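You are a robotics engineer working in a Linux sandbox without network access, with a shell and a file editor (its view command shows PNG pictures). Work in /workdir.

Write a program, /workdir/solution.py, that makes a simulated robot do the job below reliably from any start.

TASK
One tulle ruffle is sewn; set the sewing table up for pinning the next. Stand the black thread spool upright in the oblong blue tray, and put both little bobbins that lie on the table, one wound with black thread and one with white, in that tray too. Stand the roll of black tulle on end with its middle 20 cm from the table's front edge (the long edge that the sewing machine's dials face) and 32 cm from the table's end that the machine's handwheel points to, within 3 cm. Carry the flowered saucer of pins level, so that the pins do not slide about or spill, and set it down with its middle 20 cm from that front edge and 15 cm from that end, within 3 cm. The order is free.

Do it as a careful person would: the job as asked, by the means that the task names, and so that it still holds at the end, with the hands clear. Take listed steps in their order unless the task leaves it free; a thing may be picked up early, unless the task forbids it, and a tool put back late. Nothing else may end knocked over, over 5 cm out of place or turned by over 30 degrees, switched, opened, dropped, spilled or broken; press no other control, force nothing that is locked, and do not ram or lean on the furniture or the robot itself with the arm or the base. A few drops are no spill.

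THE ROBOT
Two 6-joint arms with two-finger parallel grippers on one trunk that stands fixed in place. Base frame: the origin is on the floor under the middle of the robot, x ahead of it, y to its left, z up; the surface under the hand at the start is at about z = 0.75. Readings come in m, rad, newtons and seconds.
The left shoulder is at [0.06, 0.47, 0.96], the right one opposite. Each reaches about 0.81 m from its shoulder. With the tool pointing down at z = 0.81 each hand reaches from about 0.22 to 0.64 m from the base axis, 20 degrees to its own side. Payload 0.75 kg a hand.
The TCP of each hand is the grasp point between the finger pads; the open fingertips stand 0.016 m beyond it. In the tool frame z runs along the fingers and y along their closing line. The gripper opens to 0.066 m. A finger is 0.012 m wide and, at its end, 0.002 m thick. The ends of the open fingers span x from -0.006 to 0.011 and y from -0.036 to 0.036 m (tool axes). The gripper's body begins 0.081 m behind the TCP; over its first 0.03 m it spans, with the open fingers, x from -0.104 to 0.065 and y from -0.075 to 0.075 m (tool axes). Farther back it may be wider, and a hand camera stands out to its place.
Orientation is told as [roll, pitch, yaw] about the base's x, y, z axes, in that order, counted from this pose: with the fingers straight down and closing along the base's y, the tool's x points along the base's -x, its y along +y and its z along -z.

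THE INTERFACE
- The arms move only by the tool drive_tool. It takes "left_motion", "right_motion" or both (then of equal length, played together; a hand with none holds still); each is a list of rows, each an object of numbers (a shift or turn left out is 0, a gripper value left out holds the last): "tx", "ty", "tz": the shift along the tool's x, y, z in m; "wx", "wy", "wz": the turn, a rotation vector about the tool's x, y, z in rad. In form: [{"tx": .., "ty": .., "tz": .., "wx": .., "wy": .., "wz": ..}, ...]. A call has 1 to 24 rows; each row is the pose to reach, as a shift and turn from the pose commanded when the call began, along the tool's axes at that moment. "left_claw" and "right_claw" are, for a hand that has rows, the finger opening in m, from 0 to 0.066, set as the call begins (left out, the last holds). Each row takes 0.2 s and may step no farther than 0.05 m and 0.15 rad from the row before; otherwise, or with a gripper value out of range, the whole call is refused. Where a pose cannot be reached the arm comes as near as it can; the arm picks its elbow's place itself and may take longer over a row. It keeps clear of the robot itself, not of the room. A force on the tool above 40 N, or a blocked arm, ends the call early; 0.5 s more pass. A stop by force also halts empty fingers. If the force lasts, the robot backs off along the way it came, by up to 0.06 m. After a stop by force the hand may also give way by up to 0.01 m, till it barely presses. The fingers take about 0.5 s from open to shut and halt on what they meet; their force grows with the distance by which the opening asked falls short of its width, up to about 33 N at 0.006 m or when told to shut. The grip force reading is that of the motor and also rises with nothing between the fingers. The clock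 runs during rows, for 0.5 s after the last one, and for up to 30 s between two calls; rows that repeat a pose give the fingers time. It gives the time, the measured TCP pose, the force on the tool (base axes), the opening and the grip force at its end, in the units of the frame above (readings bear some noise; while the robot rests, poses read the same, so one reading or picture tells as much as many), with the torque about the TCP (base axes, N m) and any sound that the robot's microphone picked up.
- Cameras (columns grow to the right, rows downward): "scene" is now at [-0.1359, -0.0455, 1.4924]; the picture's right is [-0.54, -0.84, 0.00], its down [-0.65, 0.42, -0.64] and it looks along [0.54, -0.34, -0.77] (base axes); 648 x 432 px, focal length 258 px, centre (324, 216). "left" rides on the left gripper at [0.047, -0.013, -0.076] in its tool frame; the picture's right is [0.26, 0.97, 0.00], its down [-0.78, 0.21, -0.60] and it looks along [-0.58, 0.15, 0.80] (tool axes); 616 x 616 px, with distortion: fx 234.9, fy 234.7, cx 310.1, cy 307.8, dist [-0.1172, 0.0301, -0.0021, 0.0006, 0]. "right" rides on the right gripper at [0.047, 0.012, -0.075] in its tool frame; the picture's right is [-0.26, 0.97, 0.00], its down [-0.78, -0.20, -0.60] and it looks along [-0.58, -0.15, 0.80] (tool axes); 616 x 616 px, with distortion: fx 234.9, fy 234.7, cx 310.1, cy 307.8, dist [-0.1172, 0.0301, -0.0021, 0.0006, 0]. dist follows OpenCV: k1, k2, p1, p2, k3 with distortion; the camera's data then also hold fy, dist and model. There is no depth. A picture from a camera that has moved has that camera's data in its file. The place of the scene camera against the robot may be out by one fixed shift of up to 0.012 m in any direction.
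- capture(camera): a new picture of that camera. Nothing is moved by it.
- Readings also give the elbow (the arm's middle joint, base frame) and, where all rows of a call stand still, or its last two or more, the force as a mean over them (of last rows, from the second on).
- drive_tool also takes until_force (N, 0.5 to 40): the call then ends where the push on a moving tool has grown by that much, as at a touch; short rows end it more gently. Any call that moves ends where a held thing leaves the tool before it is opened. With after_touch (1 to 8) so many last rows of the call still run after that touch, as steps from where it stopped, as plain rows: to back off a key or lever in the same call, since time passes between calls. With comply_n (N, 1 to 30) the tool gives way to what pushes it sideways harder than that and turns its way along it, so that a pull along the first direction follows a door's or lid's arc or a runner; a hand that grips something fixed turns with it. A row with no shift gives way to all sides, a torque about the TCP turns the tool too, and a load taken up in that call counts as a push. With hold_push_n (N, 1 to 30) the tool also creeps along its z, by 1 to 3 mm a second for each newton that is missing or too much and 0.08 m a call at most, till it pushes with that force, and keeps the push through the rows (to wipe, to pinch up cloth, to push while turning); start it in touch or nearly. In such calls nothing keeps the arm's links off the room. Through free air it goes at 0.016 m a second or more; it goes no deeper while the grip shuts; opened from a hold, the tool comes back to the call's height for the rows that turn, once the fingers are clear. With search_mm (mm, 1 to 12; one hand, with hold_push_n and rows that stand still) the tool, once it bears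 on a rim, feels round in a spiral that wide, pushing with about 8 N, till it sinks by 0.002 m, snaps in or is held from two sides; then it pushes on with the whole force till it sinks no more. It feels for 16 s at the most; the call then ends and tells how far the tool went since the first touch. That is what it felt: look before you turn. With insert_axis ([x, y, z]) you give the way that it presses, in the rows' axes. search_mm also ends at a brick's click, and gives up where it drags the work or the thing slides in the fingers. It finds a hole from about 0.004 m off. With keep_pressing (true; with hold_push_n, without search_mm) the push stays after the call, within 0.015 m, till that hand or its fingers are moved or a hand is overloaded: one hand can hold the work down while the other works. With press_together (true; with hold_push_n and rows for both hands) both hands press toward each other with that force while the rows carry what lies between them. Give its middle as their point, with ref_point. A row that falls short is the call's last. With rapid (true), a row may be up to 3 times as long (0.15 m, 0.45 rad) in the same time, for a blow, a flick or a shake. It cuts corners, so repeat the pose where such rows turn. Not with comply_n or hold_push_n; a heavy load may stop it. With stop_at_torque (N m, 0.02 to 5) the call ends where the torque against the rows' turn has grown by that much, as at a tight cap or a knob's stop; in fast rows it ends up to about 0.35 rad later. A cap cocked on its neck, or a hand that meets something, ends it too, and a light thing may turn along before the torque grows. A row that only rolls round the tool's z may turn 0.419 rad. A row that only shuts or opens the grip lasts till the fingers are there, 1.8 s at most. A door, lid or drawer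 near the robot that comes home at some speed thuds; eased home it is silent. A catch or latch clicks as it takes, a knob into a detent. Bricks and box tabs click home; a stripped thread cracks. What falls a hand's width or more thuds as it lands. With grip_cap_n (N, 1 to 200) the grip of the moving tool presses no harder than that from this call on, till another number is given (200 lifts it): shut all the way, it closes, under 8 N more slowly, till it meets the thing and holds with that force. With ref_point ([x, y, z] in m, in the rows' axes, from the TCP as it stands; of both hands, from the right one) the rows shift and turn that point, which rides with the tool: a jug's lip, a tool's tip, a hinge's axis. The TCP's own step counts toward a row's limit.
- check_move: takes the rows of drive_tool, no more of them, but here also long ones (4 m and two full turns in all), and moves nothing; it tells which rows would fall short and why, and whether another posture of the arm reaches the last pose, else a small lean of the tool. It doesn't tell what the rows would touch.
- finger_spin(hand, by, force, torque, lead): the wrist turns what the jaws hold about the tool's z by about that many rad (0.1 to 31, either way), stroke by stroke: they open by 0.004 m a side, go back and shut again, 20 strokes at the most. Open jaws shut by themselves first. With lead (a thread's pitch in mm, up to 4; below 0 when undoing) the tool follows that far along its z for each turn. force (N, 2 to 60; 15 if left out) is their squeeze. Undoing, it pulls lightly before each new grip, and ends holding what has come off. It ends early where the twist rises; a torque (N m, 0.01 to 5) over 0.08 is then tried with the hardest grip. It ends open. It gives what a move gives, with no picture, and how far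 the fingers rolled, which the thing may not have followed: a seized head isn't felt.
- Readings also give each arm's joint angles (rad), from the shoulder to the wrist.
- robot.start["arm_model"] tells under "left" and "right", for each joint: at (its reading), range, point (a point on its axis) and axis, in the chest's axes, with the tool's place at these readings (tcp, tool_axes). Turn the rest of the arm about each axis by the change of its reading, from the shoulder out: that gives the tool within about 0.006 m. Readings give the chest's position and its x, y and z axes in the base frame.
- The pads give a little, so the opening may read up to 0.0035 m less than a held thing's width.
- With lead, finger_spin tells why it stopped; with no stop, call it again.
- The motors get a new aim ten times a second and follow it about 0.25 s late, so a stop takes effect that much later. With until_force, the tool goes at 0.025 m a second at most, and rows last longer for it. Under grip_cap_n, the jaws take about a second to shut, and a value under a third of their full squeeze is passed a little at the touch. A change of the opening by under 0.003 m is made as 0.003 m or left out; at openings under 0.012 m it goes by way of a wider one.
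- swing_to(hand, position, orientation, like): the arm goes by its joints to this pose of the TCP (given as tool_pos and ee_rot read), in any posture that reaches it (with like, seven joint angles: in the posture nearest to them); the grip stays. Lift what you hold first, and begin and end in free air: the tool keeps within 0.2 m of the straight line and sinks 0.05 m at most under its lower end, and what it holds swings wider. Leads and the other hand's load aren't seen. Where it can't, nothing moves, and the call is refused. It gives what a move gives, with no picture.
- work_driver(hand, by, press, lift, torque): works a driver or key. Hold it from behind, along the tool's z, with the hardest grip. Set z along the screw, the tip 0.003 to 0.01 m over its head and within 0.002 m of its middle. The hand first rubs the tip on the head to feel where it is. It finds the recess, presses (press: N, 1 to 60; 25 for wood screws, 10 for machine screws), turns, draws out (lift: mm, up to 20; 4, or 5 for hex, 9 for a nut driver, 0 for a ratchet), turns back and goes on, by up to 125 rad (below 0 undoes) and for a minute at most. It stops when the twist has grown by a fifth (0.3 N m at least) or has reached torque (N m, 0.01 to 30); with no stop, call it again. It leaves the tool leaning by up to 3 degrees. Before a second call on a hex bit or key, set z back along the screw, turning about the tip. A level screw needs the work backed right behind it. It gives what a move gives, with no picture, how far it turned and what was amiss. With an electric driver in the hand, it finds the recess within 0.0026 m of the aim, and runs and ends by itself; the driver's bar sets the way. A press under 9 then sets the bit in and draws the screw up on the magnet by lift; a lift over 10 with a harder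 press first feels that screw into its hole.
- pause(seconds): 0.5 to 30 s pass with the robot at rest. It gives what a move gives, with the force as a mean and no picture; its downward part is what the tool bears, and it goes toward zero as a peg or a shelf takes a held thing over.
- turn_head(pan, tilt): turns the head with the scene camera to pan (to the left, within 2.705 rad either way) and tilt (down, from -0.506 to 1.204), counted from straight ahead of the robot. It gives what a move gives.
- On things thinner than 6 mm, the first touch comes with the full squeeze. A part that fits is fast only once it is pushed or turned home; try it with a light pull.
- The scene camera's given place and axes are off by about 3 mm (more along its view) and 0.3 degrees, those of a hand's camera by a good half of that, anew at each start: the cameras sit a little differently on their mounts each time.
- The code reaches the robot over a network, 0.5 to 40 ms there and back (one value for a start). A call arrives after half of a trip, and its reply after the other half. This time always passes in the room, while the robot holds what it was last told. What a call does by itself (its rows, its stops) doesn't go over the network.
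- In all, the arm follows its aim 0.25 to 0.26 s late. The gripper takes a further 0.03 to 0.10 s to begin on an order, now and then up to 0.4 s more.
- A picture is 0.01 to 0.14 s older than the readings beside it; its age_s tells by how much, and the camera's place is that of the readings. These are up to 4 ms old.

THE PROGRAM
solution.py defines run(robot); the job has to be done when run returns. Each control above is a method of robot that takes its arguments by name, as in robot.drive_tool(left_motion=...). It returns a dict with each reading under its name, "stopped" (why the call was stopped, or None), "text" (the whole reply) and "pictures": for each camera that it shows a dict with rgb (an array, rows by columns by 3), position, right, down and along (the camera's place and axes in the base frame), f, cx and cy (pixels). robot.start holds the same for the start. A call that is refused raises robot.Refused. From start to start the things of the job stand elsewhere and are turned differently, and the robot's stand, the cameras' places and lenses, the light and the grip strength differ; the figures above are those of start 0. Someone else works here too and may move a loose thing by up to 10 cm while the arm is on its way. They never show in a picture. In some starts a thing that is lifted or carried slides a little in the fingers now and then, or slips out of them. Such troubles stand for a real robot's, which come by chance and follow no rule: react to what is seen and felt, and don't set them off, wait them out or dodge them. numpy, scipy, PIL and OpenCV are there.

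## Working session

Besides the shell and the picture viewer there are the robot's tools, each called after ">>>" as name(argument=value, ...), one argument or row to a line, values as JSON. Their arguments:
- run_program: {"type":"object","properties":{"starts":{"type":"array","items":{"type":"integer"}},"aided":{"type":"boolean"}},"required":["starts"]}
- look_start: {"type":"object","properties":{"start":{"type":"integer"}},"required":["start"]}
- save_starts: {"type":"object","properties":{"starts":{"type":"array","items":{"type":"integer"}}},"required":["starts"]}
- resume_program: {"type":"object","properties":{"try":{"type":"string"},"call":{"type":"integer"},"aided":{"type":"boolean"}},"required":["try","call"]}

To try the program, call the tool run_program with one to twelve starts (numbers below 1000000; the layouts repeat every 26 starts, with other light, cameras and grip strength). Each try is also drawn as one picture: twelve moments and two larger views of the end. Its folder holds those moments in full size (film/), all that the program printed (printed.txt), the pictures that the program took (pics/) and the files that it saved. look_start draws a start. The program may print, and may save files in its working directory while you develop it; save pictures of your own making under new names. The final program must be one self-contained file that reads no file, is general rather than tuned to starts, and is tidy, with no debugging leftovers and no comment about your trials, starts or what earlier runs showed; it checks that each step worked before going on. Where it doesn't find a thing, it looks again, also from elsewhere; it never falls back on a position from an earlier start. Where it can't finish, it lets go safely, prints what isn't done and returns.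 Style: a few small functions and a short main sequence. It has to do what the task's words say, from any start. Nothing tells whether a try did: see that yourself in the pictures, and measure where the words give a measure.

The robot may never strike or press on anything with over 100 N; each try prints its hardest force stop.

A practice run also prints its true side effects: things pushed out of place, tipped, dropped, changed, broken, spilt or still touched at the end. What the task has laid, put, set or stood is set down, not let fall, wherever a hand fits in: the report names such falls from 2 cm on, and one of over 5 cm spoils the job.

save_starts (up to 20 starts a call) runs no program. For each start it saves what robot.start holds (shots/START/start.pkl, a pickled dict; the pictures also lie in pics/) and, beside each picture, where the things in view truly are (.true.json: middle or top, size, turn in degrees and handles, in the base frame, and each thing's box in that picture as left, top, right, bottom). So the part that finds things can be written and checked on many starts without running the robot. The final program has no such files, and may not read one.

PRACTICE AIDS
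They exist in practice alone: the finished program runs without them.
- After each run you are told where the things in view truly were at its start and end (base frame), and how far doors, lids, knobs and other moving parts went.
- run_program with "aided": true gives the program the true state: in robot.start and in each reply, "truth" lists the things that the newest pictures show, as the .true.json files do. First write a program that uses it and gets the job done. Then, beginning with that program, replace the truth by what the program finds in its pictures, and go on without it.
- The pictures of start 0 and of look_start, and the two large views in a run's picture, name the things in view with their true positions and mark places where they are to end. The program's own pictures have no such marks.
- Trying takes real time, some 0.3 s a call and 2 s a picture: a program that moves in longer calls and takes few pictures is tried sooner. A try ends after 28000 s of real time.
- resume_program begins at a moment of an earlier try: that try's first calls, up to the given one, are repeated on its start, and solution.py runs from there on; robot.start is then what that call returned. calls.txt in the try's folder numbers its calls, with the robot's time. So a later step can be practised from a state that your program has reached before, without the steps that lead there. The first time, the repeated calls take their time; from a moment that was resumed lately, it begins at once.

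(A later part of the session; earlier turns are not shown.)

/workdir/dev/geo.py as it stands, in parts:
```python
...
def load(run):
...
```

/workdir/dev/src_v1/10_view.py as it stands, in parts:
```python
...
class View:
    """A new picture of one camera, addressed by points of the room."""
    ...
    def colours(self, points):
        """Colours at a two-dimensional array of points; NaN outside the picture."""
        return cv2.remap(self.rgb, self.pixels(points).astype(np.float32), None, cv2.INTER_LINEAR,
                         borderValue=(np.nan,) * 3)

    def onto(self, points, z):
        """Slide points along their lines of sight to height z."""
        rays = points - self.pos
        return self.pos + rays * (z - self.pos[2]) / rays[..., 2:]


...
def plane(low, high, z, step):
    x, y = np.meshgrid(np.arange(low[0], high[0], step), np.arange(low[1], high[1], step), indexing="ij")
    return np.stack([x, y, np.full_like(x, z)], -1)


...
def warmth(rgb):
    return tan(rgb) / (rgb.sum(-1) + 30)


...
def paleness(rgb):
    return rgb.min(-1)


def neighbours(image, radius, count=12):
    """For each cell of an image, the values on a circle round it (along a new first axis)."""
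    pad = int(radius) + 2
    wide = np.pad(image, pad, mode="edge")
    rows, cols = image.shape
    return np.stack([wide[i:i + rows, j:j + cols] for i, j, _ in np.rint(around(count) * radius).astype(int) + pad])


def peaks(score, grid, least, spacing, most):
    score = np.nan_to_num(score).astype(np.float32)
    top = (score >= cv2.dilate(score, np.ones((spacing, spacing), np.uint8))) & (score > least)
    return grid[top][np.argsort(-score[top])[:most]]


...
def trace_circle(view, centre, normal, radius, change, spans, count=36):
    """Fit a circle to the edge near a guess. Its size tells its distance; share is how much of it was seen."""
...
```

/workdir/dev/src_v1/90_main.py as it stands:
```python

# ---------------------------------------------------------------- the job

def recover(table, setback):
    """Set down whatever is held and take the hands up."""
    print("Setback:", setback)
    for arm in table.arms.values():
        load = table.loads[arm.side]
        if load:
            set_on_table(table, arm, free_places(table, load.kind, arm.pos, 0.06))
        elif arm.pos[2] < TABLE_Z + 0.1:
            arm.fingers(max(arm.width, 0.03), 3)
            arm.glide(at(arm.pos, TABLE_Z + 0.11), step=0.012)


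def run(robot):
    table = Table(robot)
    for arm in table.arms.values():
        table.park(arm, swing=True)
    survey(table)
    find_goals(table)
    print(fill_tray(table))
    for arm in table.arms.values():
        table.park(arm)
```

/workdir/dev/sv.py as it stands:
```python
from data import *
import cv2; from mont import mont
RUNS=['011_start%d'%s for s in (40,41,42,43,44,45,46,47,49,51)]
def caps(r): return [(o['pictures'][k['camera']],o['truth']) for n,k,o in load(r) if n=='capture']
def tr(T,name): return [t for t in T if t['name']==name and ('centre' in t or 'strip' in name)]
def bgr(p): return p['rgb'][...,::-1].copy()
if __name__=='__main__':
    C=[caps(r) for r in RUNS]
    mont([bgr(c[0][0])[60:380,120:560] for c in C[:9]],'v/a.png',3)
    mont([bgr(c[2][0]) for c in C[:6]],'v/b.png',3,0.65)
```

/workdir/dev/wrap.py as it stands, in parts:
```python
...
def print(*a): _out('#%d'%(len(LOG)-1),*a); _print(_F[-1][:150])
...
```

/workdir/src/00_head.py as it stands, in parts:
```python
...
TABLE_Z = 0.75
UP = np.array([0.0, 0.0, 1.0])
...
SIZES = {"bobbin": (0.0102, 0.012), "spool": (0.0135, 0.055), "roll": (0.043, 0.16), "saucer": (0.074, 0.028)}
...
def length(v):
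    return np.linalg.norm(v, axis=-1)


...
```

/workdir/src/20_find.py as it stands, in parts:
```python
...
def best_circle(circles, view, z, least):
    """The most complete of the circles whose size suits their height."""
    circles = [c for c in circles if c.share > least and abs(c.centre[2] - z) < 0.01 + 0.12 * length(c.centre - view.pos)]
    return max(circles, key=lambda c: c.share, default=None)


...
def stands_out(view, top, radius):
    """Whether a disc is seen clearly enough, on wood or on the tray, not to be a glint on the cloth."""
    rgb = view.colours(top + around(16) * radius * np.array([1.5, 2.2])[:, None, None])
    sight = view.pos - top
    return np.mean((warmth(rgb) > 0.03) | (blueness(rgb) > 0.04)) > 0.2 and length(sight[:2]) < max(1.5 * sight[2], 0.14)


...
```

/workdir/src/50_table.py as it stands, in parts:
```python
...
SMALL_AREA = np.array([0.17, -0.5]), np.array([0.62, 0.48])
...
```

```bash
cd /workdir && cat src/60_handle.py src/70_tray.py
```

```text
# ---------------------------------------------------------------- picking up and setting down

# How a thing is taken from above: the fingers' opening, the point of the tool that goes to the thing's axis, how far
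# under the thing's top that is, the grip's force, and the opening to let go.
Grasp = namedtuple("Grasp", "opening point depth force release")
GRASPS = {"bobbin": Grasp(0.038, (PAD_X, 0, 0.011), 0.004, 7, 0.029),
          "spool": Grasp(0.046, (PAD_X, 0, 0.004), 0.019, 12, 0.04),
          "roll": Grasp(0.045, (PAD_X, 0.0285, 0), 0.010, 20, 0.045)}
HELD_WIDTHS = {"bobbin": (0.016, 0.024), "spool": (0.021, 0.031), "roll": (0.018, 0.034), "saucer": (0.001, 0.008)}
LEANS = np.radians([0, 8, -8, 16, -16, 24, -24])


def planned_load(kind, lean):
    up = UP @ tool_axes(0, lean)
    return Load(kind, GRASPS[kind].point + up * (GRASPS[kind].depth - 0.004 * abs(math.sin(lean))), up)


def pick_stance(table, arm, kind, top, lean):
    """Where to stand for a pick. Headings that were tried in vain are shunned."""
    def heading_cost(heading):
        return 0.5 * min(heading + 0.2, 0) ** 2 + 2 * sum(abs(heading - other) < 0.6 for other in table.shunned)

    return best_stance(arm, at(top, TABLE_Z + SIZES[kind][1])[None], 0, planned_load(kind, lean), lean,
                       hand_points(GRASPS[kind].opening), table.blocks(but=top), heading_cost)


def put_stance(table, arm, load, feet, costs, lean, heading, but=None):
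    """Where to stand to set a load down on one of these places, turning it as little as may be."""
    shape = np.r_[hand_points(GRASPS[load.kind].release), load_points(load)]
    return best_stance(arm, feet + UP * SIZES[load.kind][1], costs, load, lean, shape, table.blocks(but),
                       lambda other: 0.2 * (other - heading) ** 2) if len(feet) else None


def plan_transfer(table, kind, top, places):
    """The arm and stance for a pick after which that arm can also set the thing down; None if there are none."""
    plans = []
    for lean in LEANS:
        for arm in table.arms.values():
            bar = min((plan[0] for plan in plans), default=np.inf) - (lean / 0.3) ** 2
            pick = pick_stance(table, arm, kind, top, lean)
            put = pick and pick.cost < bar and put_stance(table, arm, planned_load(kind, lean), *places, lean, pick.heading, but=top)
            if put:
                plans.append((pick.cost + put.cost, arm, pick))
    return min(plans, key=lambda plan: plan[0])[1:] if plans else None


def holds(arm):
    low, high = HELD_WIDTHS[arm.load.kind]
    return low < arm.width < high


def check_grip(arm):
    if not holds(arm):
        raise Setback(f"the {arm.load.kind} is not in the fingers")


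def pick_up(table, arm, kind, top, stance, locate):
    """Come down on a thing step by step, looking anew at each step, and take it. locate(top) tells where its top is now."""
    grasp, load, rot = GRASPS[kind], planned_load(kind, stance.lean), tool_axes(stance.heading, stance.lean)
    clear = 0.028 - grasp.point[2] + grasp.depth
    table.shunned.append(stance.heading)
    table.move(arm, stance.pos + UP * (clear + 0.045), stance.heading, stance.lean)
    arm.fingers(grasp.opening, 2)
    for rise, slack in ((clear + 0.045, 0.015), (clear, 0.004), (0, 0.003)):
        for attempt in range(3):
            if rise < clear + 0.01 or attempt:
                arm.glide(top - rot @ load.top + UP * rise, rot, 0.012)
            seen = locate(top)
            if seen is None and rise == 0 and kind == "roll":
                break
            if seen is None or length((seen - top)[:2]) > (0.035 if rise > clear else 0.012):
                raise Setback(f"the {kind} is not where it was")
            top = seen
            miss = top - rot @ load.top + UP * rise - arm.pos
            if length(miss[:2] if rise else miss) < slack:
                break
    arm.fingers(0.0, 6, grip_cap_n=grasp.force)
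    measured = (top - arm.pos) @ arm.rot
    arm.load = load._replace(top=np.array([measured[0], load.top[1], measured[2]]))
    check_grip(arm)
    table.shunned.clear()
    return top


def lower(arm, pos, rot):
    """Go down to a pose and on in small steps, till the load is borne; then take the last push off."""
    arm.glide(pos + UP * 0.004, rot, 0.006)
    for _ in range(5):
        aim, height = arm.aim, arm.pos[2]
        arm.glide(at(pos, height - 0.0035), rot, 0.004)
        if arm.pos[2] > height - 0.0012:
            arm.drive([aim])
            break
    if arm.pos[2] > pos[2] + 0.009:
        arm.glide(arm.pos + UP * 0.015, step=0.006)
        raise Setback(f"something is under the {arm.load.kind}")


def let_go(arm):
    """Open a little and rise clear of what was held. Returns where its top is."""
    top, opening, arm.load = arm.pos + arm.rot @ arm.load.top, GRASPS[arm.load.kind].release, None
    arm.fingers(opening, 4)
    arm.glide(arm.pos + UP * 0.06, step=0.01)
    return top


def free_places(table, kind, centre, spread, but=None):
    """Places on the table round a centre, with a cost for their distance from it."""
    feet = plane(centre[:2] - spread, centre[:2] + spread + 0.001, TABLE_Z, spread / 3).reshape(-1, 3)
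    tray = [Block(table.tray.foot[:2], TRAY_HALF, table.tray.yaw, 0.0, TABLE_Z + TRAY_HEIGHT)] if table.tray else []
    room = np.minimum(gaps(feet, table.blocks(but) + tray), (feet - table.place(0, 0))[:, :2].min(1) - 0.02)
    feet = feet[room > SIZES[kind][0] + 0.01]
    return feet, 10 * length((feet - centre)[:, :2]) / max(spread / 0.09, 0.3)


def set_on_table(table, arm, places):
    """Stand the load on one of these places. Returns where its top is."""
    heading, lean = arm.attitude()
    stance = put_stance(table, arm, arm.load, *places, lean, heading)
    if not stance:
        raise Setback(f"there is no room for the {arm.load.kind}")
    table.move(arm, stance.pos + UP * 0.015, stance.heading, lean)
    check_grip(arm)
    lower(arm, stance.pos, tool_axes(stance.heading, lean))
    return let_go(arm)


# ---------------------------------------------------------------- bobbins and spool

RELAY = np.array([0.3, 0.0, TABLE_Z])  # both hands reach the table round here
# Places from which a hand looks for small things: side, x, y, heading (degrees).
LOOKOUTS = (("left", 0.31, 0.22, 0), ("right", 0.31, -0.18, 5), ("right", 0.32, -0.06, 10), ("right", 0.33, -0.3, 0),
            ("right", 0.45, -0.2, 20), ("right", 0.3, -0.1, 80), ("left", 0.33, 0.08, -5), ("left", 0.34, 0.33, 0),
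            ("left", 0.42, 0.12, -20), ("left", 0.28, 0.3, -70))
TRAY_LOOKS = ((0, 0.02), (0.6, 0.045), (-0.6, 0.03), (0, 0.055))  # the hand's swivel, and how far beyond the tray it is


def look_from(table, arm, pos, heading, lean):
    table.move(arm, pos, heading, lean)
    if not arm.load and arm.width < 0.06:
        arm.fingers(0.066, 2)
    return table.look(arm)


def visit(table, side, x, y, heading):
    look_from(table, table.arms[side], np.array([x, y, 0.95]), math.radians(heading), 0.25)


def look_into_tray(table, arm, swivel, beyond):
    """Look at the tray from a little beyond it, where the fingers don't hide it."""
    heading = max(arm.bearing(table.tray.foot), -0.3) + swivel
    pos = at(table.tray.foot, TABLE_Z + 0.13) + beyond * along(heading)
    lean = next((lean for lean in LEANS if arm.stretch(pos, tool_axes(heading, lean)) < MAX_STRETCH), None)
    return Sight(None, None, [], []) if lean is None else look_from(table, arm, pos, heading, lean)


def tray_places(table, kind):
    """Places on the tray's floor, with a cost. Bobbins keep away from the place that is meant for the spool."""
    local = plane((-0.012, -0.032), (0.0121, 0.0321), TABLE_Z, 0.004).reshape(-1, 3) * [1, 1, 0] + UP * TRAY_FLOOR
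    off = length(local[:, :2] - (-0.006, 0))
    return table.from_tray(local), 10 * np.maximum(1 - off / 0.035, 0) if kind == "bobbin" else 5 * off


def measure_load(arm, view):
    """See where a bobbin or spool sits in the fingers."""
    top = arm.pos + arm.rot @ arm.load.top
    for seen in find_flanges(view, top - 0.02, top + 0.02, top[2], SIZES[arm.load.kind][0])[:1]:
        arm.load = arm.load._replace(top=(seen - arm.pos) @ arm.rot)


def put_in_tray(table, arm):
    """Carry the load over the tray, look at both, and set it down on the floor."""
    (heading, lean), kind = arm.attitude(), arm.load.kind
    for look in TRAY_LOOKS:
        stance = put_stance(table, arm, arm.load, *tray_places(table, kind), lean, heading)
        if not stance:
            raise Setback(f"the {arm.side} hand finds no room in the tray")
        heading, rot = stance.heading, tool_axes(stance.heading, lean)
        spot = table.to_tray(stance.pos + rot @ arm.load.top)
        sight = look_from(table, arm, stance.pos + UP * 0.024, heading, lean)
        check_grip(arm)
        measure_load(arm, sight.view)
        pos = table.from_tray(spot) - rot @ arm.load.top
        if sight.tray and length(pos - stance.pos) < 0.018:
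            arm.glide(pos + UP * 0.02, rot, 0.01)
            lower(arm, pos, rot)
            table.contents.append(Thing(kind, table.to_tray(let_go(arm)), kind == "spool" or None))
            return
        if not sight.tray:
            look_into_tray(table, arm, *look)
    raise Setback("the tray was not seen well enough")


def wanted(thing, kind):
    return thing.kind == kind and thing.black is not False


def search(table, kind):
    """A bobbin, or a spool that may be the black one, outside the tray; None if no lookout shows one."""
    for lookout in (*LOOKOUTS, None):
        found = [thing for thing in table.loose if wanted(thing, kind)]
        if found or not lookout:
            break
        visit(table, *lookout)
    return max(found, key=lambda thing: bool(thing.black), default=None)


def fetch(table, thing):
    """Take a bobbin or the spool to the tray, or first to where the other hand reaches it."""
    direct = plan_transfer(table, thing.kind, thing.top, tray_places(table, thing.kind))
    plan = direct or plan_transfer(table, thing.kind, thing.top, free_places(table, thing.kind, RELAY, 0.09, but=thing.top))
    if not plan:
        table.loose = [other for other in table.loose if other is not thing]
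        raise Setback(f"no hand gets at the {thing.kind}")
    arm, stance = plan

    def locate(top):
        near = min((t.top for t in table.look(arm).loose if wanted(t, thing.kind)), key=lambda t: length(t - top), default=None)
        table.loose = [t for t in table.loose if t.top is not top]
        return near

    top = pick_up(table, arm, thing.kind, thing.top, stance, locate)
    table.loose = [other for other in table.loose if other.top is not top]
    arm.glide(arm.pos + UP * 0.02, step=0.008)
    if direct:
        put_in_tray(table, arm)
    else:
        table.loose.append(thing._replace(top=set_on_table(table, arm, free_places(table, thing.kind, RELAY, 0.09))))


def missing_from_tray(table):
    """The kinds of thing that the tray still lacks, as seen from several sides if need be."""
    arm = min(table.arms.values(), key=lambda arm: length(arm.shoulder - table.tray.foot) + 0.1 * length(arm.pos - table.tray.foot))
    expected, seen, found = len(table.contents), [], False
    for look in TRAY_LOOKS:
        sight = look_into_tray(table, arm, *look)
        seen, found = merged(seen, sight.inside, 0.02), found or sight.tray
        if found and len(seen) >= (3 if any(thing.kind == "spool" for thing in seen) else expected):
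            break
    table.contents = seen
    if not found:
        table.tray = None
        raise Setback("the tray is not where it was")
    count = {kind: sum(wanted(thing, kind) for thing in seen) for kind in ("bobbin", "spool")}
    return ["bobbin"] * (2 - count["bobbin"]) + ["spool"] * (1 - count["spool"])


def fill_tray(table):
    """True if the tray holds all three things; else fetch one of them."""
    if not table.tray and not survey(table, lambda: table.tray):
        for lookout in LOOKOUTS:
            if not table.tray:
                visit(table, *lookout)
        if not table.tray:
            raise Setback("the tray was not found")
    if not table.loose and not table.contents:
        for lookout in LOOKOUTS[:2]:
            visit(table, *lookout)
    missing = missing_from_tray(table)
    if missing:
        thing = next(filter(None, (search(table, kind) for kind in dict.fromkeys(missing))), None)
        if not thing:
            raise Setback(f"no {' or '.join(dict.fromkeys(missing))} was found for the tray")
        fetch(table, thing)
    return not missing
```

```bash
cd /workdir && cat src/80_large.py src/90_main.py
```

```text
# ---------------------------------------------------------------- roll and saucer

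NEAR_ENOUGH = 0.015  # what the head's camera may show of the 3 cm allowed


def hand_goal(goal, seen_by_head, seen_by_hand):
    """A goal as the hand has to aim for it: the head and the hand see the same thing a little apart."""
    return goal + at(seen_by_hand - seen_by_head, 0)


def place_roll(table):
    """True if the roll stands at its place; else take it there, with one finger in its core."""
    seen, goal = survey(table, lambda: table.roll), table.place(0.2, 0.32)
    if seen is None:
        raise Setback("the roll was not found")
    if length((seen - goal)[:2]) < NEAR_ENOUGH:
        return True
    plan = plan_transfer(table, "roll", seen, free_places(table, "roll", goal, 0.009, but=seen))
    if not plan:
        raise Setback("no hand gets the roll to its place")
    arm, stance = plan

    def locate(top):
        circle = find_roll(capture(table.robot, arm.side), top - 0.13, top + 0.13)
        table.roll = circle.centre if circle else table.roll
        return circle and circle.centre

    top = pick_up(table, arm, "roll", seen, stance, locate)
    table.roll = None
    arm.glide(arm.pos + UP * 0.015, step=0.006)
    table.roll = set_on_table(table, arm, free_places(table, "roll", hand_goal(goal, seen, top), 0.009))
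    return False


# The fingers take the saucer's sloping wall, one above the other. It hangs level when they point down by RIM_SLOPE;
# on the table they point down by RIM_DIP more, so that their rail stays clear of it.
RIM_SLOPE, RIM_DIP, RIM_OPENING = math.radians(32), math.radians(4.5), 0.022
# On the way to the rim: how far short of it and above it the hand stops to look, and how nearly it has to be there.
RIM_STOPS = ((0.08, 0.04, 0.02), (0.045, 0, 0.004), (0, 0, 0.003))


def rim_pose(saucer, heading, dip=RIM_DIP, back=0.0, rise=0.0):
    """The pose with the saucer's wall between the fingers, or `back` m short of it."""
    level = turn(np.cross(UP, saucer.normal))
    rot = level @ tool_axes(heading, np.pi / 2 - RIM_SLOPE - dip, np.pi / 2)
    return saucer.centre - level @ (0.067 * along(heading) + 0.004 * UP) - rot @ (PAD_X, 0, back) + UP * rise, rot


def saucer_headings(table, arm, start, goal, firsts):
    """Headings for taking and leaving the saucer, between which the wrist stays bent and the hand clear."""
    start, goal = (Circle(at(place, TABLE_Z + SIZES["saucer"][1]), UP, 1) for place in (start, goal))
    blocks, shape, options = table.blocks(but=table.saucer), hand_points(RIM_OPENING), []
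    for first in firsts:
        q = arm.posture(*rim_pose(start, first))
        for last in np.radians([75, 60, 90]) if q is not None else ():
            path = arm.line(rim_pose(start, first, 0), rim_pose(goal, last, 0), q, np.linspace(0, 1, 9))
            if path:
                poses = [arm.forward(angles)[:2] for angles in path] + [rim_pose(start, first, back=0.06), rim_pose(goal, last, back=0.06)]
                gap = min(clearance(*pose, shape, blocks) for pose in poses)
                bend = np.abs(np.array(path)[:, 4])
                options.append((100 * max(0.014 - gap, 0) + 3 * max(0.6 - bend.min(), 0) + 3 * max(bend.max() - 1.7, 0)
                                + 0.01 * len(options) + 2 * sum(abs(first - other) < 0.1 for other in table.shunned), first, last))
    way = np.linspace(start.centre, goal.centre, 30)
    if not options or gaps(way, blocks, 0.1).min() < SIZES["saucer"][0] + 0.005:
        raise Setback("there is no way for the saucer")
    return min(options)[1:]


def reach_saucer(table, arm, heading):
    """Come up to the saucer, looking anew at each stop, till its wall is between the fingers. Returns its rim."""
    saucer = Circle(table.saucer, UP, 1)
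    for back, rise, slack in RIM_STOPS:
        for _ in range(3):
            arm.glide(*rim_pose(saucer, heading, back=back, rise=rise), 0.02 if rise else 0.008)
            view, centre = capture(table.robot, arm.side), saucer.centre
            saucer = find_saucer(view, centre - 0.15, centre + 0.15) if rise else follow_saucer(view, centre, saucer.normal)
            if not saucer or saucer.share < 0.55 or saucer.normal[2] < 0.98 or length(saucer.centre - centre) > (0.05 if rise else 0.016):
                raise Setback("the saucer is not where it was")
            if length(rim_pose(saucer, heading, back=back, rise=rise)[0] - arm.pos) < slack:
                break
    return saucer


def watch_saucer(table, arm):
    """See anew how the saucer sits in the fingers."""
    check_grip(arm)
    seen = follow_saucer(capture(table.robot, arm.side), arm.pos + arm.rot @ arm.load.top, arm.rot @ arm.load.up)
    if seen.share > 0.5:
        arm.load = Load("saucer", (seen.centre - arm.pos) @ arm.rot, seen.normal @ arm.rot)


def carry_saucer(table, arm, saucer, goal, headings):
    """Pinch the saucer, lift it a little and carry it over the goal in short legs, levelling it for each."""
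    pos, rot = rim_pose(saucer, headings[0], 0)
    way = at(goal, TABLE_Z + SIZES["saucer"][1]) - saucer.centre
    arm.load = Load("saucer", (saucer.centre - pos) @ rot, saucer.normal @ rot)
    arm.fingers(0.0, 4, grip_cap_n=10)
    arm.fingers(0.0, 2, grip_cap_n=200)
    for share in (0, *np.linspace(0, 1, 2 + int(length(way) / 0.13))):
        rot = tool_axes(np.interp(share, (0, 1), headings), np.pi / 2 - RIM_SLOPE, np.pi / 2)
        rot = turn(np.cross(rot @ arm.load.up, saucer.normal)) @ rot
        arm.glide(saucer.centre + way * share + UP * 0.018 - rot @ arm.load.top, rot, 0.011 if share else 0.004)
        watch_saucer(table, arm)
        if arm.load.top[2] > 0.068 and share < 1:
            raise Setback("the saucer is sliding out of the fingers")


def land_saucer(table, arm):
    """Lower the saucer, its far side first, till the table tips it back in the fingers or pries them open."""
    hang, width, dipped = arm.load.up, arm.width, arm.rot @ turn([RIM_DIP, 0, 0])
    pos = at(arm.pos, TABLE_Z + SIZES["saucer"][1] - (arm.rot @ arm.load.top)[2])
    for rise in np.arange(0.016, -0.012, -0.0025):
        arm.glide(pos + UP * rise, dipped, 0.004)
        if arm.width < width + 0.0005:
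            watch_saucer(table, arm)
        if arm.width >= width + 0.0005 or np.cross(hang, arm.load.up)[0] < -RIM_DIP / 2:
            return


def leave_saucer(table, arm):
    """Land the saucer if it is held, open the fingers bit by bit, draw them off its rim and park."""
    try:
        if arm.load and holds(arm):
            land_saucer(table, arm)
    finally:
        for opening in (0.0065, 0.0105, 0.015, RIM_OPENING) if arm.load else ():
            arm.fingers(opening, 2)
        arm.load = None
        if arm.pos[2] < TABLE_Z + 0.045:
            arm.glide(arm.pos - 0.045 * arm.rot[:, 2], step=0.008)
        arm.glide(at(arm.pos, 0.97), step=0.03)
        table.park(arm, swing=True)


def place_saucer(table):
    """True if the saucer is at its place; else take it there."""
    seen, goal, arm = survey(table, lambda: table.saucer), table.place(0.2, 0.15), table.arms["right"]
    if seen is None:
        raise Setback("the saucer was not found")
    if length((seen - goal)[:2]) < NEAR_ENOUGH:
        return True
    first, _ = saucer_headings(table, arm, seen, goal, np.radians([45, 60, 30, 75, 90]))
    table.shunned.append(first)
    pos, rot = rim_pose(Circle(seen, UP, 1), first, back=RIM_STOPS[0][0])
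    arm.fingers(RIM_OPENING, 2)
    arm.swing(at(pos, 0.97), rot)
    try:
        saucer = reach_saucer(table, arm, first)
        table.shunned.clear()
        goal = hand_goal(goal, seen, saucer.centre)
        carry_saucer(table, arm, saucer, goal, saucer_headings(table, arm, saucer.centre, goal, [first]))
    finally:
        leave_saucer(table, arm)
    return False


# ---------------------------------------------------------------- the job

def recover(table):
    """Set down whatever is held and take the hands up."""
    for arm in table.arms.values():
        if arm.load and holds(arm):
            kind = arm.load.kind
            top = set_on_table(table, arm, free_places(table, kind, arm.pos, 0.09))
            if kind == "roll":
                table.roll = top
            else:
                table.loose.append(Thing(kind, top, None))
        elif arm.load:
            let_go(arm)
        elif arm.pos[2] < TABLE_Z + 0.1:
            arm.glide(at(arm.pos, TABLE_Z + 0.11), step=0.012)


def persist(table, step):
    """Repeat a step till it finds its work done, recovering from setbacks. Returns how many goes that took, or None."""
    setbacks = 0
    for goes in range(1, 16):
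        try:
            recover(table)
            if step(table):
                return goes
        except (Setback, table.robot.Refused) as setback:
            print("Setback:", setback)
            setbacks += 1
            if setbacks > 6:
                break
    return None


def run(robot):
    table = Table(robot)
    for arm in table.arms.values():
        table.park(arm, swing=True)
    steps = {"bobbins and spool into the tray": fill_tray, "roll to its place": place_roll, "saucer to its place": place_saucer}
    goes = dict.fromkeys(steps)
    if persist(table, find_corner):
        for _ in range(3):
            goes = {name: persist(table, step) for name, step in steps.items()}
            if set(goes.values()) <= {1, None}:
                break
    for arm in table.arms.values():
        table.park(arm)
    for name in steps:
        if not goes[name]:
            print("Not done:", name)
```

```bash
cd /workdir && cat dev/wrap.py dev/hooks.py && cat dev/lib.py && ls dev && ls runs 2>/dev/null | tail -5; ls
```

```text
# ================= DEV ONLY
import pickle, time, traceback
LOG=[]; _F=[]; _print=print
def _out(*a): _F.append(' '.join(map(str,a)))
def print(*a): _out('#%d'%(len(LOG)-1),*a); _print(_F[-1][:150])
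np.set_printoptions(precision=4,suppress=True,linewidth=200)
class Rec:
    def __init__(s,robot):
        s.r=robot; s.start=robot.start; s.Refused=robot.Refused; LOG.append(('start',{},robot.start))
        if 'arm_model' not in s.start: s.start['arm_model']=pickle.load(open('/workdir/shots/0/start.pkl','rb'))['arm_model']
    def __getattr__(s,n):
        f=getattr(s.r,n)
        def g(**k):
            o=f(**k); LOG.append((n,k,o)); return o
        return g
def truth(name=None):
    for n,k,o in LOG[::-1]:
        if o.get('truth'): return [t for t in o['truth'] if (name is None or t['name']==name) and ('centre' in t or 'strip' in t['name'])]
    return []
_run=run
def run(robot):
    try: _run(Rec(robot))
    except Exception: _out(traceback.format_exc()); _print(traceback.format_exc()[-600:])
    finally:
        for n,k,o in LOG:
            for p in o.get('pictures',{}).values(): p['png']=cv2.imencode('.png',p['rgb'])[1]; p['rgb']=None
        open('trace.txt','w').write('\n'.join(_F)+'\n')
        pickle.dump(LOG,open('log.pkl','wb'))
def _mm(a): return np.round(np.array(a)*1e3).astype(int)
def _wrap(name,fmt):
    f=globals()[name]
    def g(*a,**k):
        n=len(LOG); r=f(*a,**k)
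        try:
            s=fmt(r,*a,**k)
            if s: _out('#%d-%d %s %s'%(n,len(LOG)-1,name,s))
        except Exception as e: _out('hook',name,repr(e))
        return r
    globals()[name]=g
_N={'bobbin':'wound bobbin','spool':'thread spool','roll':'tulle roll','saucer':'flowered saucer','tray':'bobbin tray'}
def _near(kind,p):
    T=[t for t in truth(_N[kind]) if 'foot_top_z' in t]
    return min(T,key=lambda t:length(np.array(t['centre'][:2])-p[:2])) if T else None
def _d(kind,p):
    t=_near(kind,p)
    if t is None: return ''
    c=np.array([*t['centre'][:2],t['centre'][2]+(SIZES[kind][1]/2 if kind!='tray' else -0.008)])
    return 'e%s%s'%(_mm(p-c),'T%d'%t['tilt'] if t['tilt'] else '')
_look=Table.look
def _look2(table,arm):
    s=_look(table,arm)
    _out('#%d look %s tcp%s tray %s | %s | in %s'%(len(LOG)-1,arm.side[0],_mm(arm.pos),s.tray and '%s%s'%(_mm(s.tray.foot),_d('tray',s.tray.foot)),' '.join('%s%s%s%s'%(t.kind[0],{True:'K',False:'Y',None:''}[t.black],_mm(t.top),_d(t.kind,t.top)) for t in s.loose),' '.join('%s%s'%(t.kind[0],_mm(t.top)) for t in s.inside)))
    return s
Table.look=_look2
_wrap('plan_transfer',lambda r,table,kind,*a:r and '%s %s h%.0f l%.0f c%.1f'%(kind,r[0].side,np.degrees(r[1].heading),np.degrees(r[1].lean),r[1].cost))
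_wrap('put_stance',lambda r,table,arm,*a,**k:arm.load and r and 'h%.0f c%.1f pos%s'%(np.degrees(r.heading),r.cost,_mm(r.pos)))
_wrap('pick_up',lambda r,table,arm,*a:'w%.4f top%s tcp%s'%(arm.width,_mm(arm.load.top),_mm(arm.pos)))
_wrap('measure_load',lambda r,arm,*a:'w%.4f top%s %s'%(arm.width,_mm(arm.load.top),_d(arm.load.kind,arm.pos+arm.rot@arm.load.top)))
_wrap('lower',lambda r,arm,pos,rot:'off%s'%_mm(arm.pos-pos))
_wrap('find_corner',lambda r,table:'%s %.1f'%(_mm(table.corner[0]),np.degrees(table.corner[1]))+''.join(' e%s'%_mm(table.corner[0]-t['top']+[0.14,0.818,0]) for t in truth('sewing table front strip')[:1]))
_wrap('survey',lambda r,table,need:' '.join('%s %s'%(k,None if p is None else '%s%s'%(_mm(p),_d(k,p))) for k,p in (('roll',table.roll),('saucer',table.saucer),('tray',table.tray and table.tray.foot))))
_wrap('find_roll',lambda r,*a:'None' if r is None else '%s%s %.2f'%(_mm(r.centre),_d('roll',r.centre),r.share))
for _n in ('follow_saucer','find_saucer'): _wrap(_n,lambda r,view,*a:view.rgb.shape[0]>500 and ('None' if r is None else '%s%s n%s %.2f'%(_mm(r.centre),_d('saucer',r.centre),np.degrees(r.normal[:2]).round(1),r.share)))
_wrap('watch_saucer',lambda r,table,arm:'w%.4f c%s roll %.1f pitch %.1f z%d true%s'%(arm.width,_mm(arm.load.top),np.degrees(arm.load.up[0]),np.degrees(math.asin(-arm.load.up[2])),arm.pos[2]*1e3,[(t['centre'][2],t['tilt']) for t in truth('flowered saucer')]))
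_wrap('saucer_headings',lambda r,*a:str(np.degrees(r)))
import sys,glob; sys.path[:0]=['/workdir','/workdir/dev']
for _f in sorted(glob.glob('/workdir/src/*.py')): exec(compile(open(_f).read(),_f,'exec'))
from sv import *
np.set_printoptions(precision=3,suppress=True,linewidth=190)
def show(a): return np.clip(np.nan_to_num(a),0,255).astype(np.uint8)[...,::-1].copy()
a1.py
a2.py
a3.py
a4.py
a5.py
a6.py
a7.py
a8.py
a9.py
base.py
data.py
e1.py
e2.py
e3.py
e4.py
e5.py
e6.py
e7.py
e8.py
e9.py
f1.py
f2.py
f3.py
fric.pkl
geo.py
hooks.py
kin.py
lib.py
map.py
mv.py
pnp.py
pv.py
rd.py
src_v1
sv.py
t1.pkl
t1.py
t10.py
t11.py
t12.py
t13.py
t14.py
t15.py
t16.py
t17.py
t18.py
t19.py
t2.py
t20.py
t21.py
t3.py
t4.py
t5.py
t6.py
t7.py
t8.py
t9.py
vis.py
wrap.py
x1.py
017_start54
017_start56
017_start57
017_start58
017_start59
build.sh
dev
mont.py
pics
runs
shots
solution.py
src
start0
summ.py
v
```

View /workdir/start0/pics/000_scene.png

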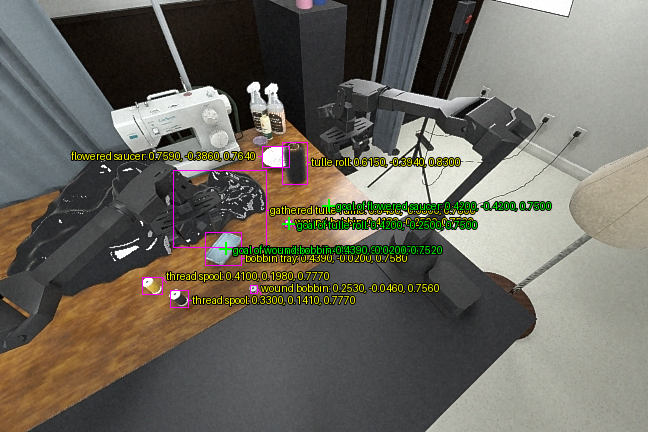

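```bash
cd /workdir && cat dev/t21.py dev/t15.py dev/t14.py dev/sv.py; sed -n 1,60p dev/geo.py; ls runs
```

```text
# misses of bobbins/spools that lie under the hand
from lib import *
from mont import mont
ims=[];N=0;S=[]
for run in sys.argv[1:]:
    L=load(run)
    for i,(n,k,o) in enumerate(L[:230]):
        if n!='capture' or k['camera']=='scene' or not o.get('truth'): continue
        s=k['camera']; p=np.array(o[s+'_tool_pos']); v=None
        for kind,name in (('bobbin','wound bobbin'),('spool','thread spool')):
          for t in tr(o['truth'],name):
            c=np.array([*t['centre'][:2],t['foot_top_z'][1]])
            if length((c-p)[:2])>0.02 or p[2]>0.9: continue
            v=v or View(o['pictures'][s]); N+=1
            F=[f for f in find_flanges(v,c-.04,c+.04,TABLE_Z+SIZES[kind][1] if o[s+'_gripper_width']>.03 else c[2],SIZES[kind][0]) if length((f-c)[:2])<.02]
            if not F:
                u=v.pixels(c).astype(int); im=show(v.rgb)[max(u[1]-60,0):u[1]+60,max(u[0]-60,0):u[0]+60]; im=cv2.resize(im,(240,240),interpolation=cv2.INTER_CUBIC)
                cv2.putText(im,'%s %d'%(run[9:],i),(3,15),0,.55,(0,255,0),1); ims.append(im); print(run,i,kind,p[2],o[s+'_gripper_width'])
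print(N,len(ims))
if ims: mont(ims,'v/a.png',6,1.0)
from lib import *
good=[];bad=[]
for run in RUNS+['012_start45','014_start45','006_start2','006_start19','006_start25','006_start37']:
    for i,(n,k,o) in enumerate(load(run)):
        if n!='capture' or k['camera']=='scene' or not o.get('truth'): continue
        s=k['camera']; v=View(o['pictures'][s]); p=np.array(o[s+'_tool_pos']); reach=0.06+v.pos[2]-.75
        lo,hi=np.maximum(p[:2]-reach,SMALL_AREA[0]),np.minimum(p[:2]+reach,SMALL_AREA[1])
        if (hi-lo).min()<0.02: continue
        for t in find_small(v,lo,hi):
            S=tr(o['truth'],'thread spool' if t.kind=='spool' else 'wound bobbin'); d=min([length(np.array(x['centre'][:2])-t.top[:2]) for x in S]+[1])
            rgb=v.colours(t.top+around(16)[None]*SIZES[t.kind][0]*np.array([1.5,2.2])[:,None,None]); f=np.mean((warmth(rgb)>0.03)|(blueness(rgb)>0.04))
            (good if d<0.04 else bad).append((round(f,2),round(length((t.top-v.pos)[:2])/(v.pos[2]-t.top[2]),2),t.kind,run,i,t.top.round(3).tolist()))
print(len(good),sorted(good)[:12]); print(np.percentile([g[1] for g in good],[50,90,99,100])); print(sorted(bad))
from lib import *
import json,time,pickle
class R: pass
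def layout(s):
    T={}
    for cn in ('left','right','scene'):
        for t in json.load(open(f'/workdir/shots/{s}/pics/000_{cn}.true.json'))['things']: T[(t['name'],tuple(t.get('centre',t.get('top',[]))))]=t
    return list(T.values())
for s in range(26):
    r=R(); r.start=pickle.load(open(f'shots/{s}/start.pkl','rb')); tb=Table(r); T=layout(s)
    top=lambda t: np.array([*t['centre'][:2],t['foot_top_z'][1]])
    st=tr(T,'sewing table front strip')[0]['top']; tb.corner=np.array([st[0]-.14,st[1]-.818,.75]),0
    t=tr(T,'bobbin tray'); t=t[0] if t else [x for x in T if x['name']=='bobbin tray'][0]
    tb.tray=Tray(at(t.get('centre',t.get('top')),.75),math.radians(t['yaw'])); tb.roll=top(tr(T,'tulle roll')[0]); tb.saucer=top(tr(T,'flowered saucer')[0])
    tb.loose=[Thing('bobbin',top(t),None) for t in tr(T,'wound bobbin')]+[Thing('spool',top(t),t['yaw']!=-90) for t in tr(T,'thread spool')]
    out=[]; t0=time.time()
    f=lambda p:'%s h%d l%d c%.1f'%(p[0].side[0],np.degrees(p[1].heading),np.degrees(p[1].lean),p[1].cost) if p else 'NONE'
    for th in [t for t in tb.loose if t.black is not False]:
        p=plan_transfer(tb,th.kind,th.top,tray_places(tb,th.kind)); o=f(p)
        if not p:
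            pl=free_places(tb,th.kind,RELAY,0.09,but=th.top); p=plan_transfer(tb,th.kind,th.top,pl); o='relay '+f(p)
            if p:
                ld=planned_load(th.kind,p[1].lean); q=put_stance(tb,p[0],ld,*pl,p[1].lean,p[1].heading,but=th.top); tb.loose=[t for t in tb.loose if t is not th]
                th=th._replace(top=q.pos+tool_axes(q.heading,q.lean)@ld.top); tb.loose.append(th); p=plan_transfer(tb,th.kind,th.top,tray_places(tb,th.kind)); o+=' > '+f(p)
        tb.loose=[t for t in tb.loose if t is not th]
        if p:
            ld=planned_load(th.kind,p[1].lean); q=put_stance(tb,p[0],ld,*tray_places(tb,th.kind),p[1].lean,p[1].heading); c=tb.to_tray(q.pos+tool_axes(q.heading,q.lean)@ld.top)
            tb.contents.append(th._replace(top=c)); o+=' %s c%.1f'%((c[:2]*1e3).round().astype(int),q.cost)
        out.append(o)
    out.append('ROLL '+f(plan_transfer(tb,'roll',tb.roll,free_places(tb,'roll',tb.place(.2,.32),.009,but=tb.roll)))); tb.roll=at(tb.place(.2,.32),.91)
    try: out.append(str(np.degrees(saucer_headings(tb,tb.arms['right'],tb.saucer,tb.place(.2,.15)))))
    except Setback as e: out.append(str(e))
    print(s,' | '.join(out),'%.0fs'%(time.time()-t0))
from data import *
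import cv2; from mont import mont
RUNS=['011_start%d'%s for s in (40,41,42,43,44,45,46,47,49,51)]
def caps(r): return [(o['pictures'][k['camera']],o['truth']) for n,k,o in load(r) if n=='capture']
def tr(T,name): return [t for t in T if t['name']==name and ('centre' in t or 'strip' in name)]
def bgr(p): return p['rgb'][...,::-1].copy()
if __name__=='__main__':
    C=[caps(r) for r in RUNS]
    mont([bgr(c[0][0])[60:380,120:560] for c in C[:9]],'v/a.png',3)
    mont([bgr(c[2][0]) for c in C[:6]],'v/b.png',3,0.65)
import numpy as np, cv2, pickle
from scipy.spatial.transform import Rotation as Rot
class Cam:
    def __init__(s,p):
        s.rgb=p['rgb']; s.p=np.array(p['position'],float)
        R=np.c_[p['right'],p['down'],p['along']]; u,_,v=np.linalg.svd(R); s.R=u@v
        s.K=np.array([[p['f'],0,p['cx']],[0,p.get('fy',p['f']),p['cy']],[0,0,1.]]); s.dist=np.array(p.get('dist',np.zeros(5)),float)
    def proj(s,X):
        Y=(np.atleast_2d(X)-s.p)@s.R
        return cv2.projectPoints(Y,np.zeros(3),np.zeros(3),s.K,s.dist)[0].reshape(-1,2)
    def rays(s,uv):
        n=cv2.undistortPointsIter(np.array(uv,float).reshape(-1,1,2),s.K,s.dist,None,None,(3,40,1e-6)).reshape(-1,2)
        return np.c_[n,np.ones(len(n))]@s.R.T
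    def on(s,uv,z):
        r=s.rays(uv); return s.p+r*((z-s.p[2])/r[:,2])[:,None]
def circ(c,r,n=60):
    a=np.linspace(0,2*np.pi,n); return np.array(c)+np.c_[r*np.cos(a),r*np.sin(a),0*a]
def overlay(cam,truth):
    im=cv2.cvtColor(cam.rgb,cv2.COLOR_RGB2BGR).copy()
    def pl(X):
        Y=(X-cam.p)@cam.R
        if (Y[:,2]<0.02).any() or (np.abs(Y[:,:2]/Y[:,2:]).max()>2.5): return
        cv2.polylines(im,[(cam.proj(X)*16).astype(np.int32)],False,(0,255,0),1,cv2.LINE_AA,4)
    for t in truth:
        if 'foot_top_z' not in t: continue
        c=[*t['centre'][:2],t['foot_top_z'][1]]
        if t['name']=='bobbin tray':
            a=np.radians(t['yaw']); M=np.array([[np.cos(a),-np.sin(a),0],[np.sin(a),np.cos(a),0],[0,0,1]])
            pl(c+np.array([[1,1,0],[1,-1,0],[-1,-1,0],[-1,1,0],[1,1,0]])*[.035,.055,0]@M.T)
        else: pl(circ(c,0.021 if t['name']=='tulle roll' else t['size'][0]/2))
    return im
def load(run):
    L=pickle.load(open(f'/workdir/runs/{run}/log.pkl','rb')); last=None
    for n,k,o in L:
        for p in o.get('pictures',{}).values():
            if p.get('rgb') is None: p['rgb']=cv2.imdecode(p['png'],1)
        if 'clock' in o: last=o
        else:
            for a,b in last.items(): o.setdefault(a,b)
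    return L
003_start0
004_start0
005_start0
006_start19
006_start2
006_start25
006_start37
007_start0
008_start0
009_start16
009_start3
010_start19
011_start40
011_start41
011_start42
011_start43
011_start44
011_start45
011_start46
011_start47
011_start49
011_start51
012_start45
013_start45
014_start45
015_start45
016_start52
016_start55
016_start71
017_start53
017_start54
017_start56
017_start57
017_start58
017_start59
```

```bash
cd /workdir && cat > dev/t22.py <<'E'
# shares of true and false flange candidates vs distance
from lib import *
good=[];bad=[]
def cands(view, low, high, z, radius):
    grid = plane(low, high, z, radius / 8)
    rgb = cv2.GaussianBlur(view.colours(grid), (0, 0), 0.8)
    ring = np.sort(neighbours(paleness(rgb), 5), 0)
    white = (np.abs(neighbours(warmth(rgb), 5).mean(0)) < 0.1) & (ring[6] > 45)
    for spot in peaks((ring[0] - paleness(rgb)) / (ring[6] + 10) * white, grid, 0.15, 7, 10):
        circle = best_circle([trace_circle(view, spot, UP, radius, change_from_face, [(0.55, 2.0), (0.6, 1.4)])], view, z, 0.3)
        if circle and length(view.onto(spot, circle.centre[2]) - circle.centre) < 0.2 * radius and stands_out(view,circle.centre,radius):
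            yield circle
for run in sys.argv[1:]:
    for i,(n,k,o) in enumerate(load(run)[:230]):
        if n!='capture' or k['camera']=='scene' or not o.get('truth'): continue
        s=k['camera']; v=View(o['pictures'][s]); p=np.array(o[s+'_tool_pos']); reach=0.06+v.pos[2]-.75
        lo,hi=np.maximum(p[:2]-reach,SMALL_AREA[0]),np.minimum(p[:2]+reach,SMALL_AREA[1])
        if (hi-lo).min()<0.02 or p[2]>0.9: continue
        for kind in ('bobbin','spool'):
          for c in cands(v,lo,hi,TABLE_Z+SIZES[kind][1],SIZES[kind][0]):
            S=tr(o['truth'],'thread spool' if kind=='spool' else 'wound bobbin'); d=min([length(np.array(x['centre'][:2])-c.centre[:2]) for x in S]+[1])
            (good if d<0.035 else bad).append((round(c.share,2),round(length(c.centre-v.pos),3),kind,run,i,c.centre.round(3).tolist(),round(d,3)))
print(len(good)); 
for g in sorted(good):
    if g[0]<.75: print('good',g)
for g in sorted(bad)[::-1][:25]: print('bad',g)
E
cd dev && time python3 t22.py 017_start53 017_start54 017_start56 017_start57 017_start58 017_start59 014_start45
```

```text
267
good (np.float64(0.36), np.float64(0.164), 'bobbin', '017_start54', 44, [0.28, -0.001, 0.771], np.float64(0.019))
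good (np.float64(0.36), np.float64(0.176), 'bobbin', '017_start54', 94, [0.322, -0.016, 0.78], np.float64(0.024))
good (np.float64(0.39), np.float64(0.102), 'bobbin', '014_start45', 69, [0.335, -0.038, 0.779], np.float64(0.016))
good (np.float64(0.39), np.float64(0.112), 'bobbin', '014_start45', 48, [0.349, 0.041, 0.78], np.float64(0.031))
good (np.float64(0.39), np.float64(0.204), 'bobbin', '017_start53', 142, [0.319, 0.05, 0.756], np.float64(0.025))
good (np.float64(0.42), np.float64(0.175), 'bobbin', '017_start53', 175, [0.271, 0.068, 0.789], np.float64(0.008))
good (np.float64(0.47), np.float64(0.228), 'bobbin', '017_start53', 133, [0.331, 0.03, 0.736], np.float64(0.024))
good (np.float64(0.53), np.float64(0.091), 'bobbin', '017_start53', 25, [0.419, 0.039, 0.765], np.float64(0.006))
good (np.float64(0.69), np.float64(0.262), 'spool', '017_start59', 38, [0.411, 0.264, 0.789], np.float64(0.031))
good (np.float64(0.72), np.float64(0.111), 'bobbin', '017_start53', 23, [0.421, 0.037, 0.763], np.float64(0.005))
bad (np.float64(0.69), np.float64(0.289), 'spool', '017_start59', 108, [0.415, 0.284, 0.773], np.float64(0.051))
bad (np.float64(0.58), np.float64(0.158), 'bobbin', '017_start53', 136, [0.275, -0.027, 0.734], np.float64(0.046))
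bad (np.float64(0.56), np.float64(0.342), 'bobbin', '017_start53', 154, [0.49, 0.19, 0.77], np.float64(0.165))
bad (np.float64(0.53), np.float64(0.153), 'spool', '017_start53', 223, [0.269, -0.004, 0.809], np.float64(0.261))
bad (np.float64(0.53), np.float64(0.146), 'spool', '017_start53', 213, [0.316, 0.022, 0.826], np.float64(0.208))
bad (np.float64(0.5), np.float64(0.235), 'bobbin', '014_start45', 181, [0.398, -0.09, 0.799], np.float64(0.115))
bad (np.float64(0.5), np.float64(0.199), 'spool', '017_start59', 47, [0.449, -0.043, 0.809], np.float64(0.281))
bad (np.float64(0.5), np.float64(0.167), 'bobbin', '014_start45', 67, [0.301, -0.012, 0.759], np.float64(0.059))
bad (np.float64(0.5), np.float64(0.111), 'spool', '017_start53', 162, [0.376, 0.001, 0.812], np.float64(0.191))
bad (np.float64(0.47), np.float64(0.151), 'spool', '017_start59', 102, [0.42, 0.191, 0.814], np.float64(0.046))
bad (np.float64(0.44), np.float64(0.166), 'bobbin', '017_start53', 136, [0.336, -0.001, 0.733], np.float64(0.04))
bad (np.float64(0.44), np.float64(0.156), 'bobbin', '017_start53', 60, [0.327, 0.045, 0.77], np.float64(0.055))
bad (np.float64(0.44), np.float64(0.095), 'spool', '014_start45', 127, [0.258, -0.213, 0.813], np.float64(0.32))
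bad (np.float64(0.44), np.float64(0.088), 'spool', '017_start53', 64, [0.396, 0.048, 0.818], np.float64(0.14))
bad (np.float64(0.42), np.float64(0.243), 'spool', '017_start59', 108, [0.464, -0.068, 0.772], np.float64(0.308))
bad (np.float64(0.42), np.float64(0.209), 'spool', '017_start59', 181, [0.338, -0.045, 0.829], np.float64(0.128))
bad (np.float64(0.42), np.float64(0.057), 'spool', '017_start59', 73, [0.31, 0.076, 0.819], np.float64(0.183))
bad (np.float64(0.39), np.float64(0.1), 'spool', '017_start53', 182, [0.273, 0.004, 0.787], np.float64(0.252))
bad (np.float64(0.39), np.float64(0.099), 'spool', '017_start53', 178, [0.273, 0.007, 0.784], np.float64(0.25))
bad (np.float64(0.36), np.float64(0.131), 'spool', '014_start45', 166, [0.337, -0.025, 0.8], np.float64(0.04))
bad (np.float64(0.36), np.float64(0.043), 'spool', '017_start53', 25, [0.406, 0.058, 0.813], np.float64(0.126))
bad (np.float64(0.33), np.float64(0.166), 'spool', '017_start53', 17, [0.309, 0.058, 0.797], np.float64(0.19))
bad (np.float64(0.31), np.float64(0.162), 'spool', '014_start45', 181, [0.28, 0.064, 0.795], np.float64(0.069))
bad (np.float64(0.31), np.float64(0.092), 'spool', '017_start56', 114, [0.286, 0.084, 0.806], np.float64(0.044))
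bad (np.float64(0.31), np.float64(0.075), 'spool', '014_start45', 34, [0.275, 0.036, 0.8], np.float64(0.072))
real	1m36.996s
user	1m35.618s
sys	0m1.314s
```

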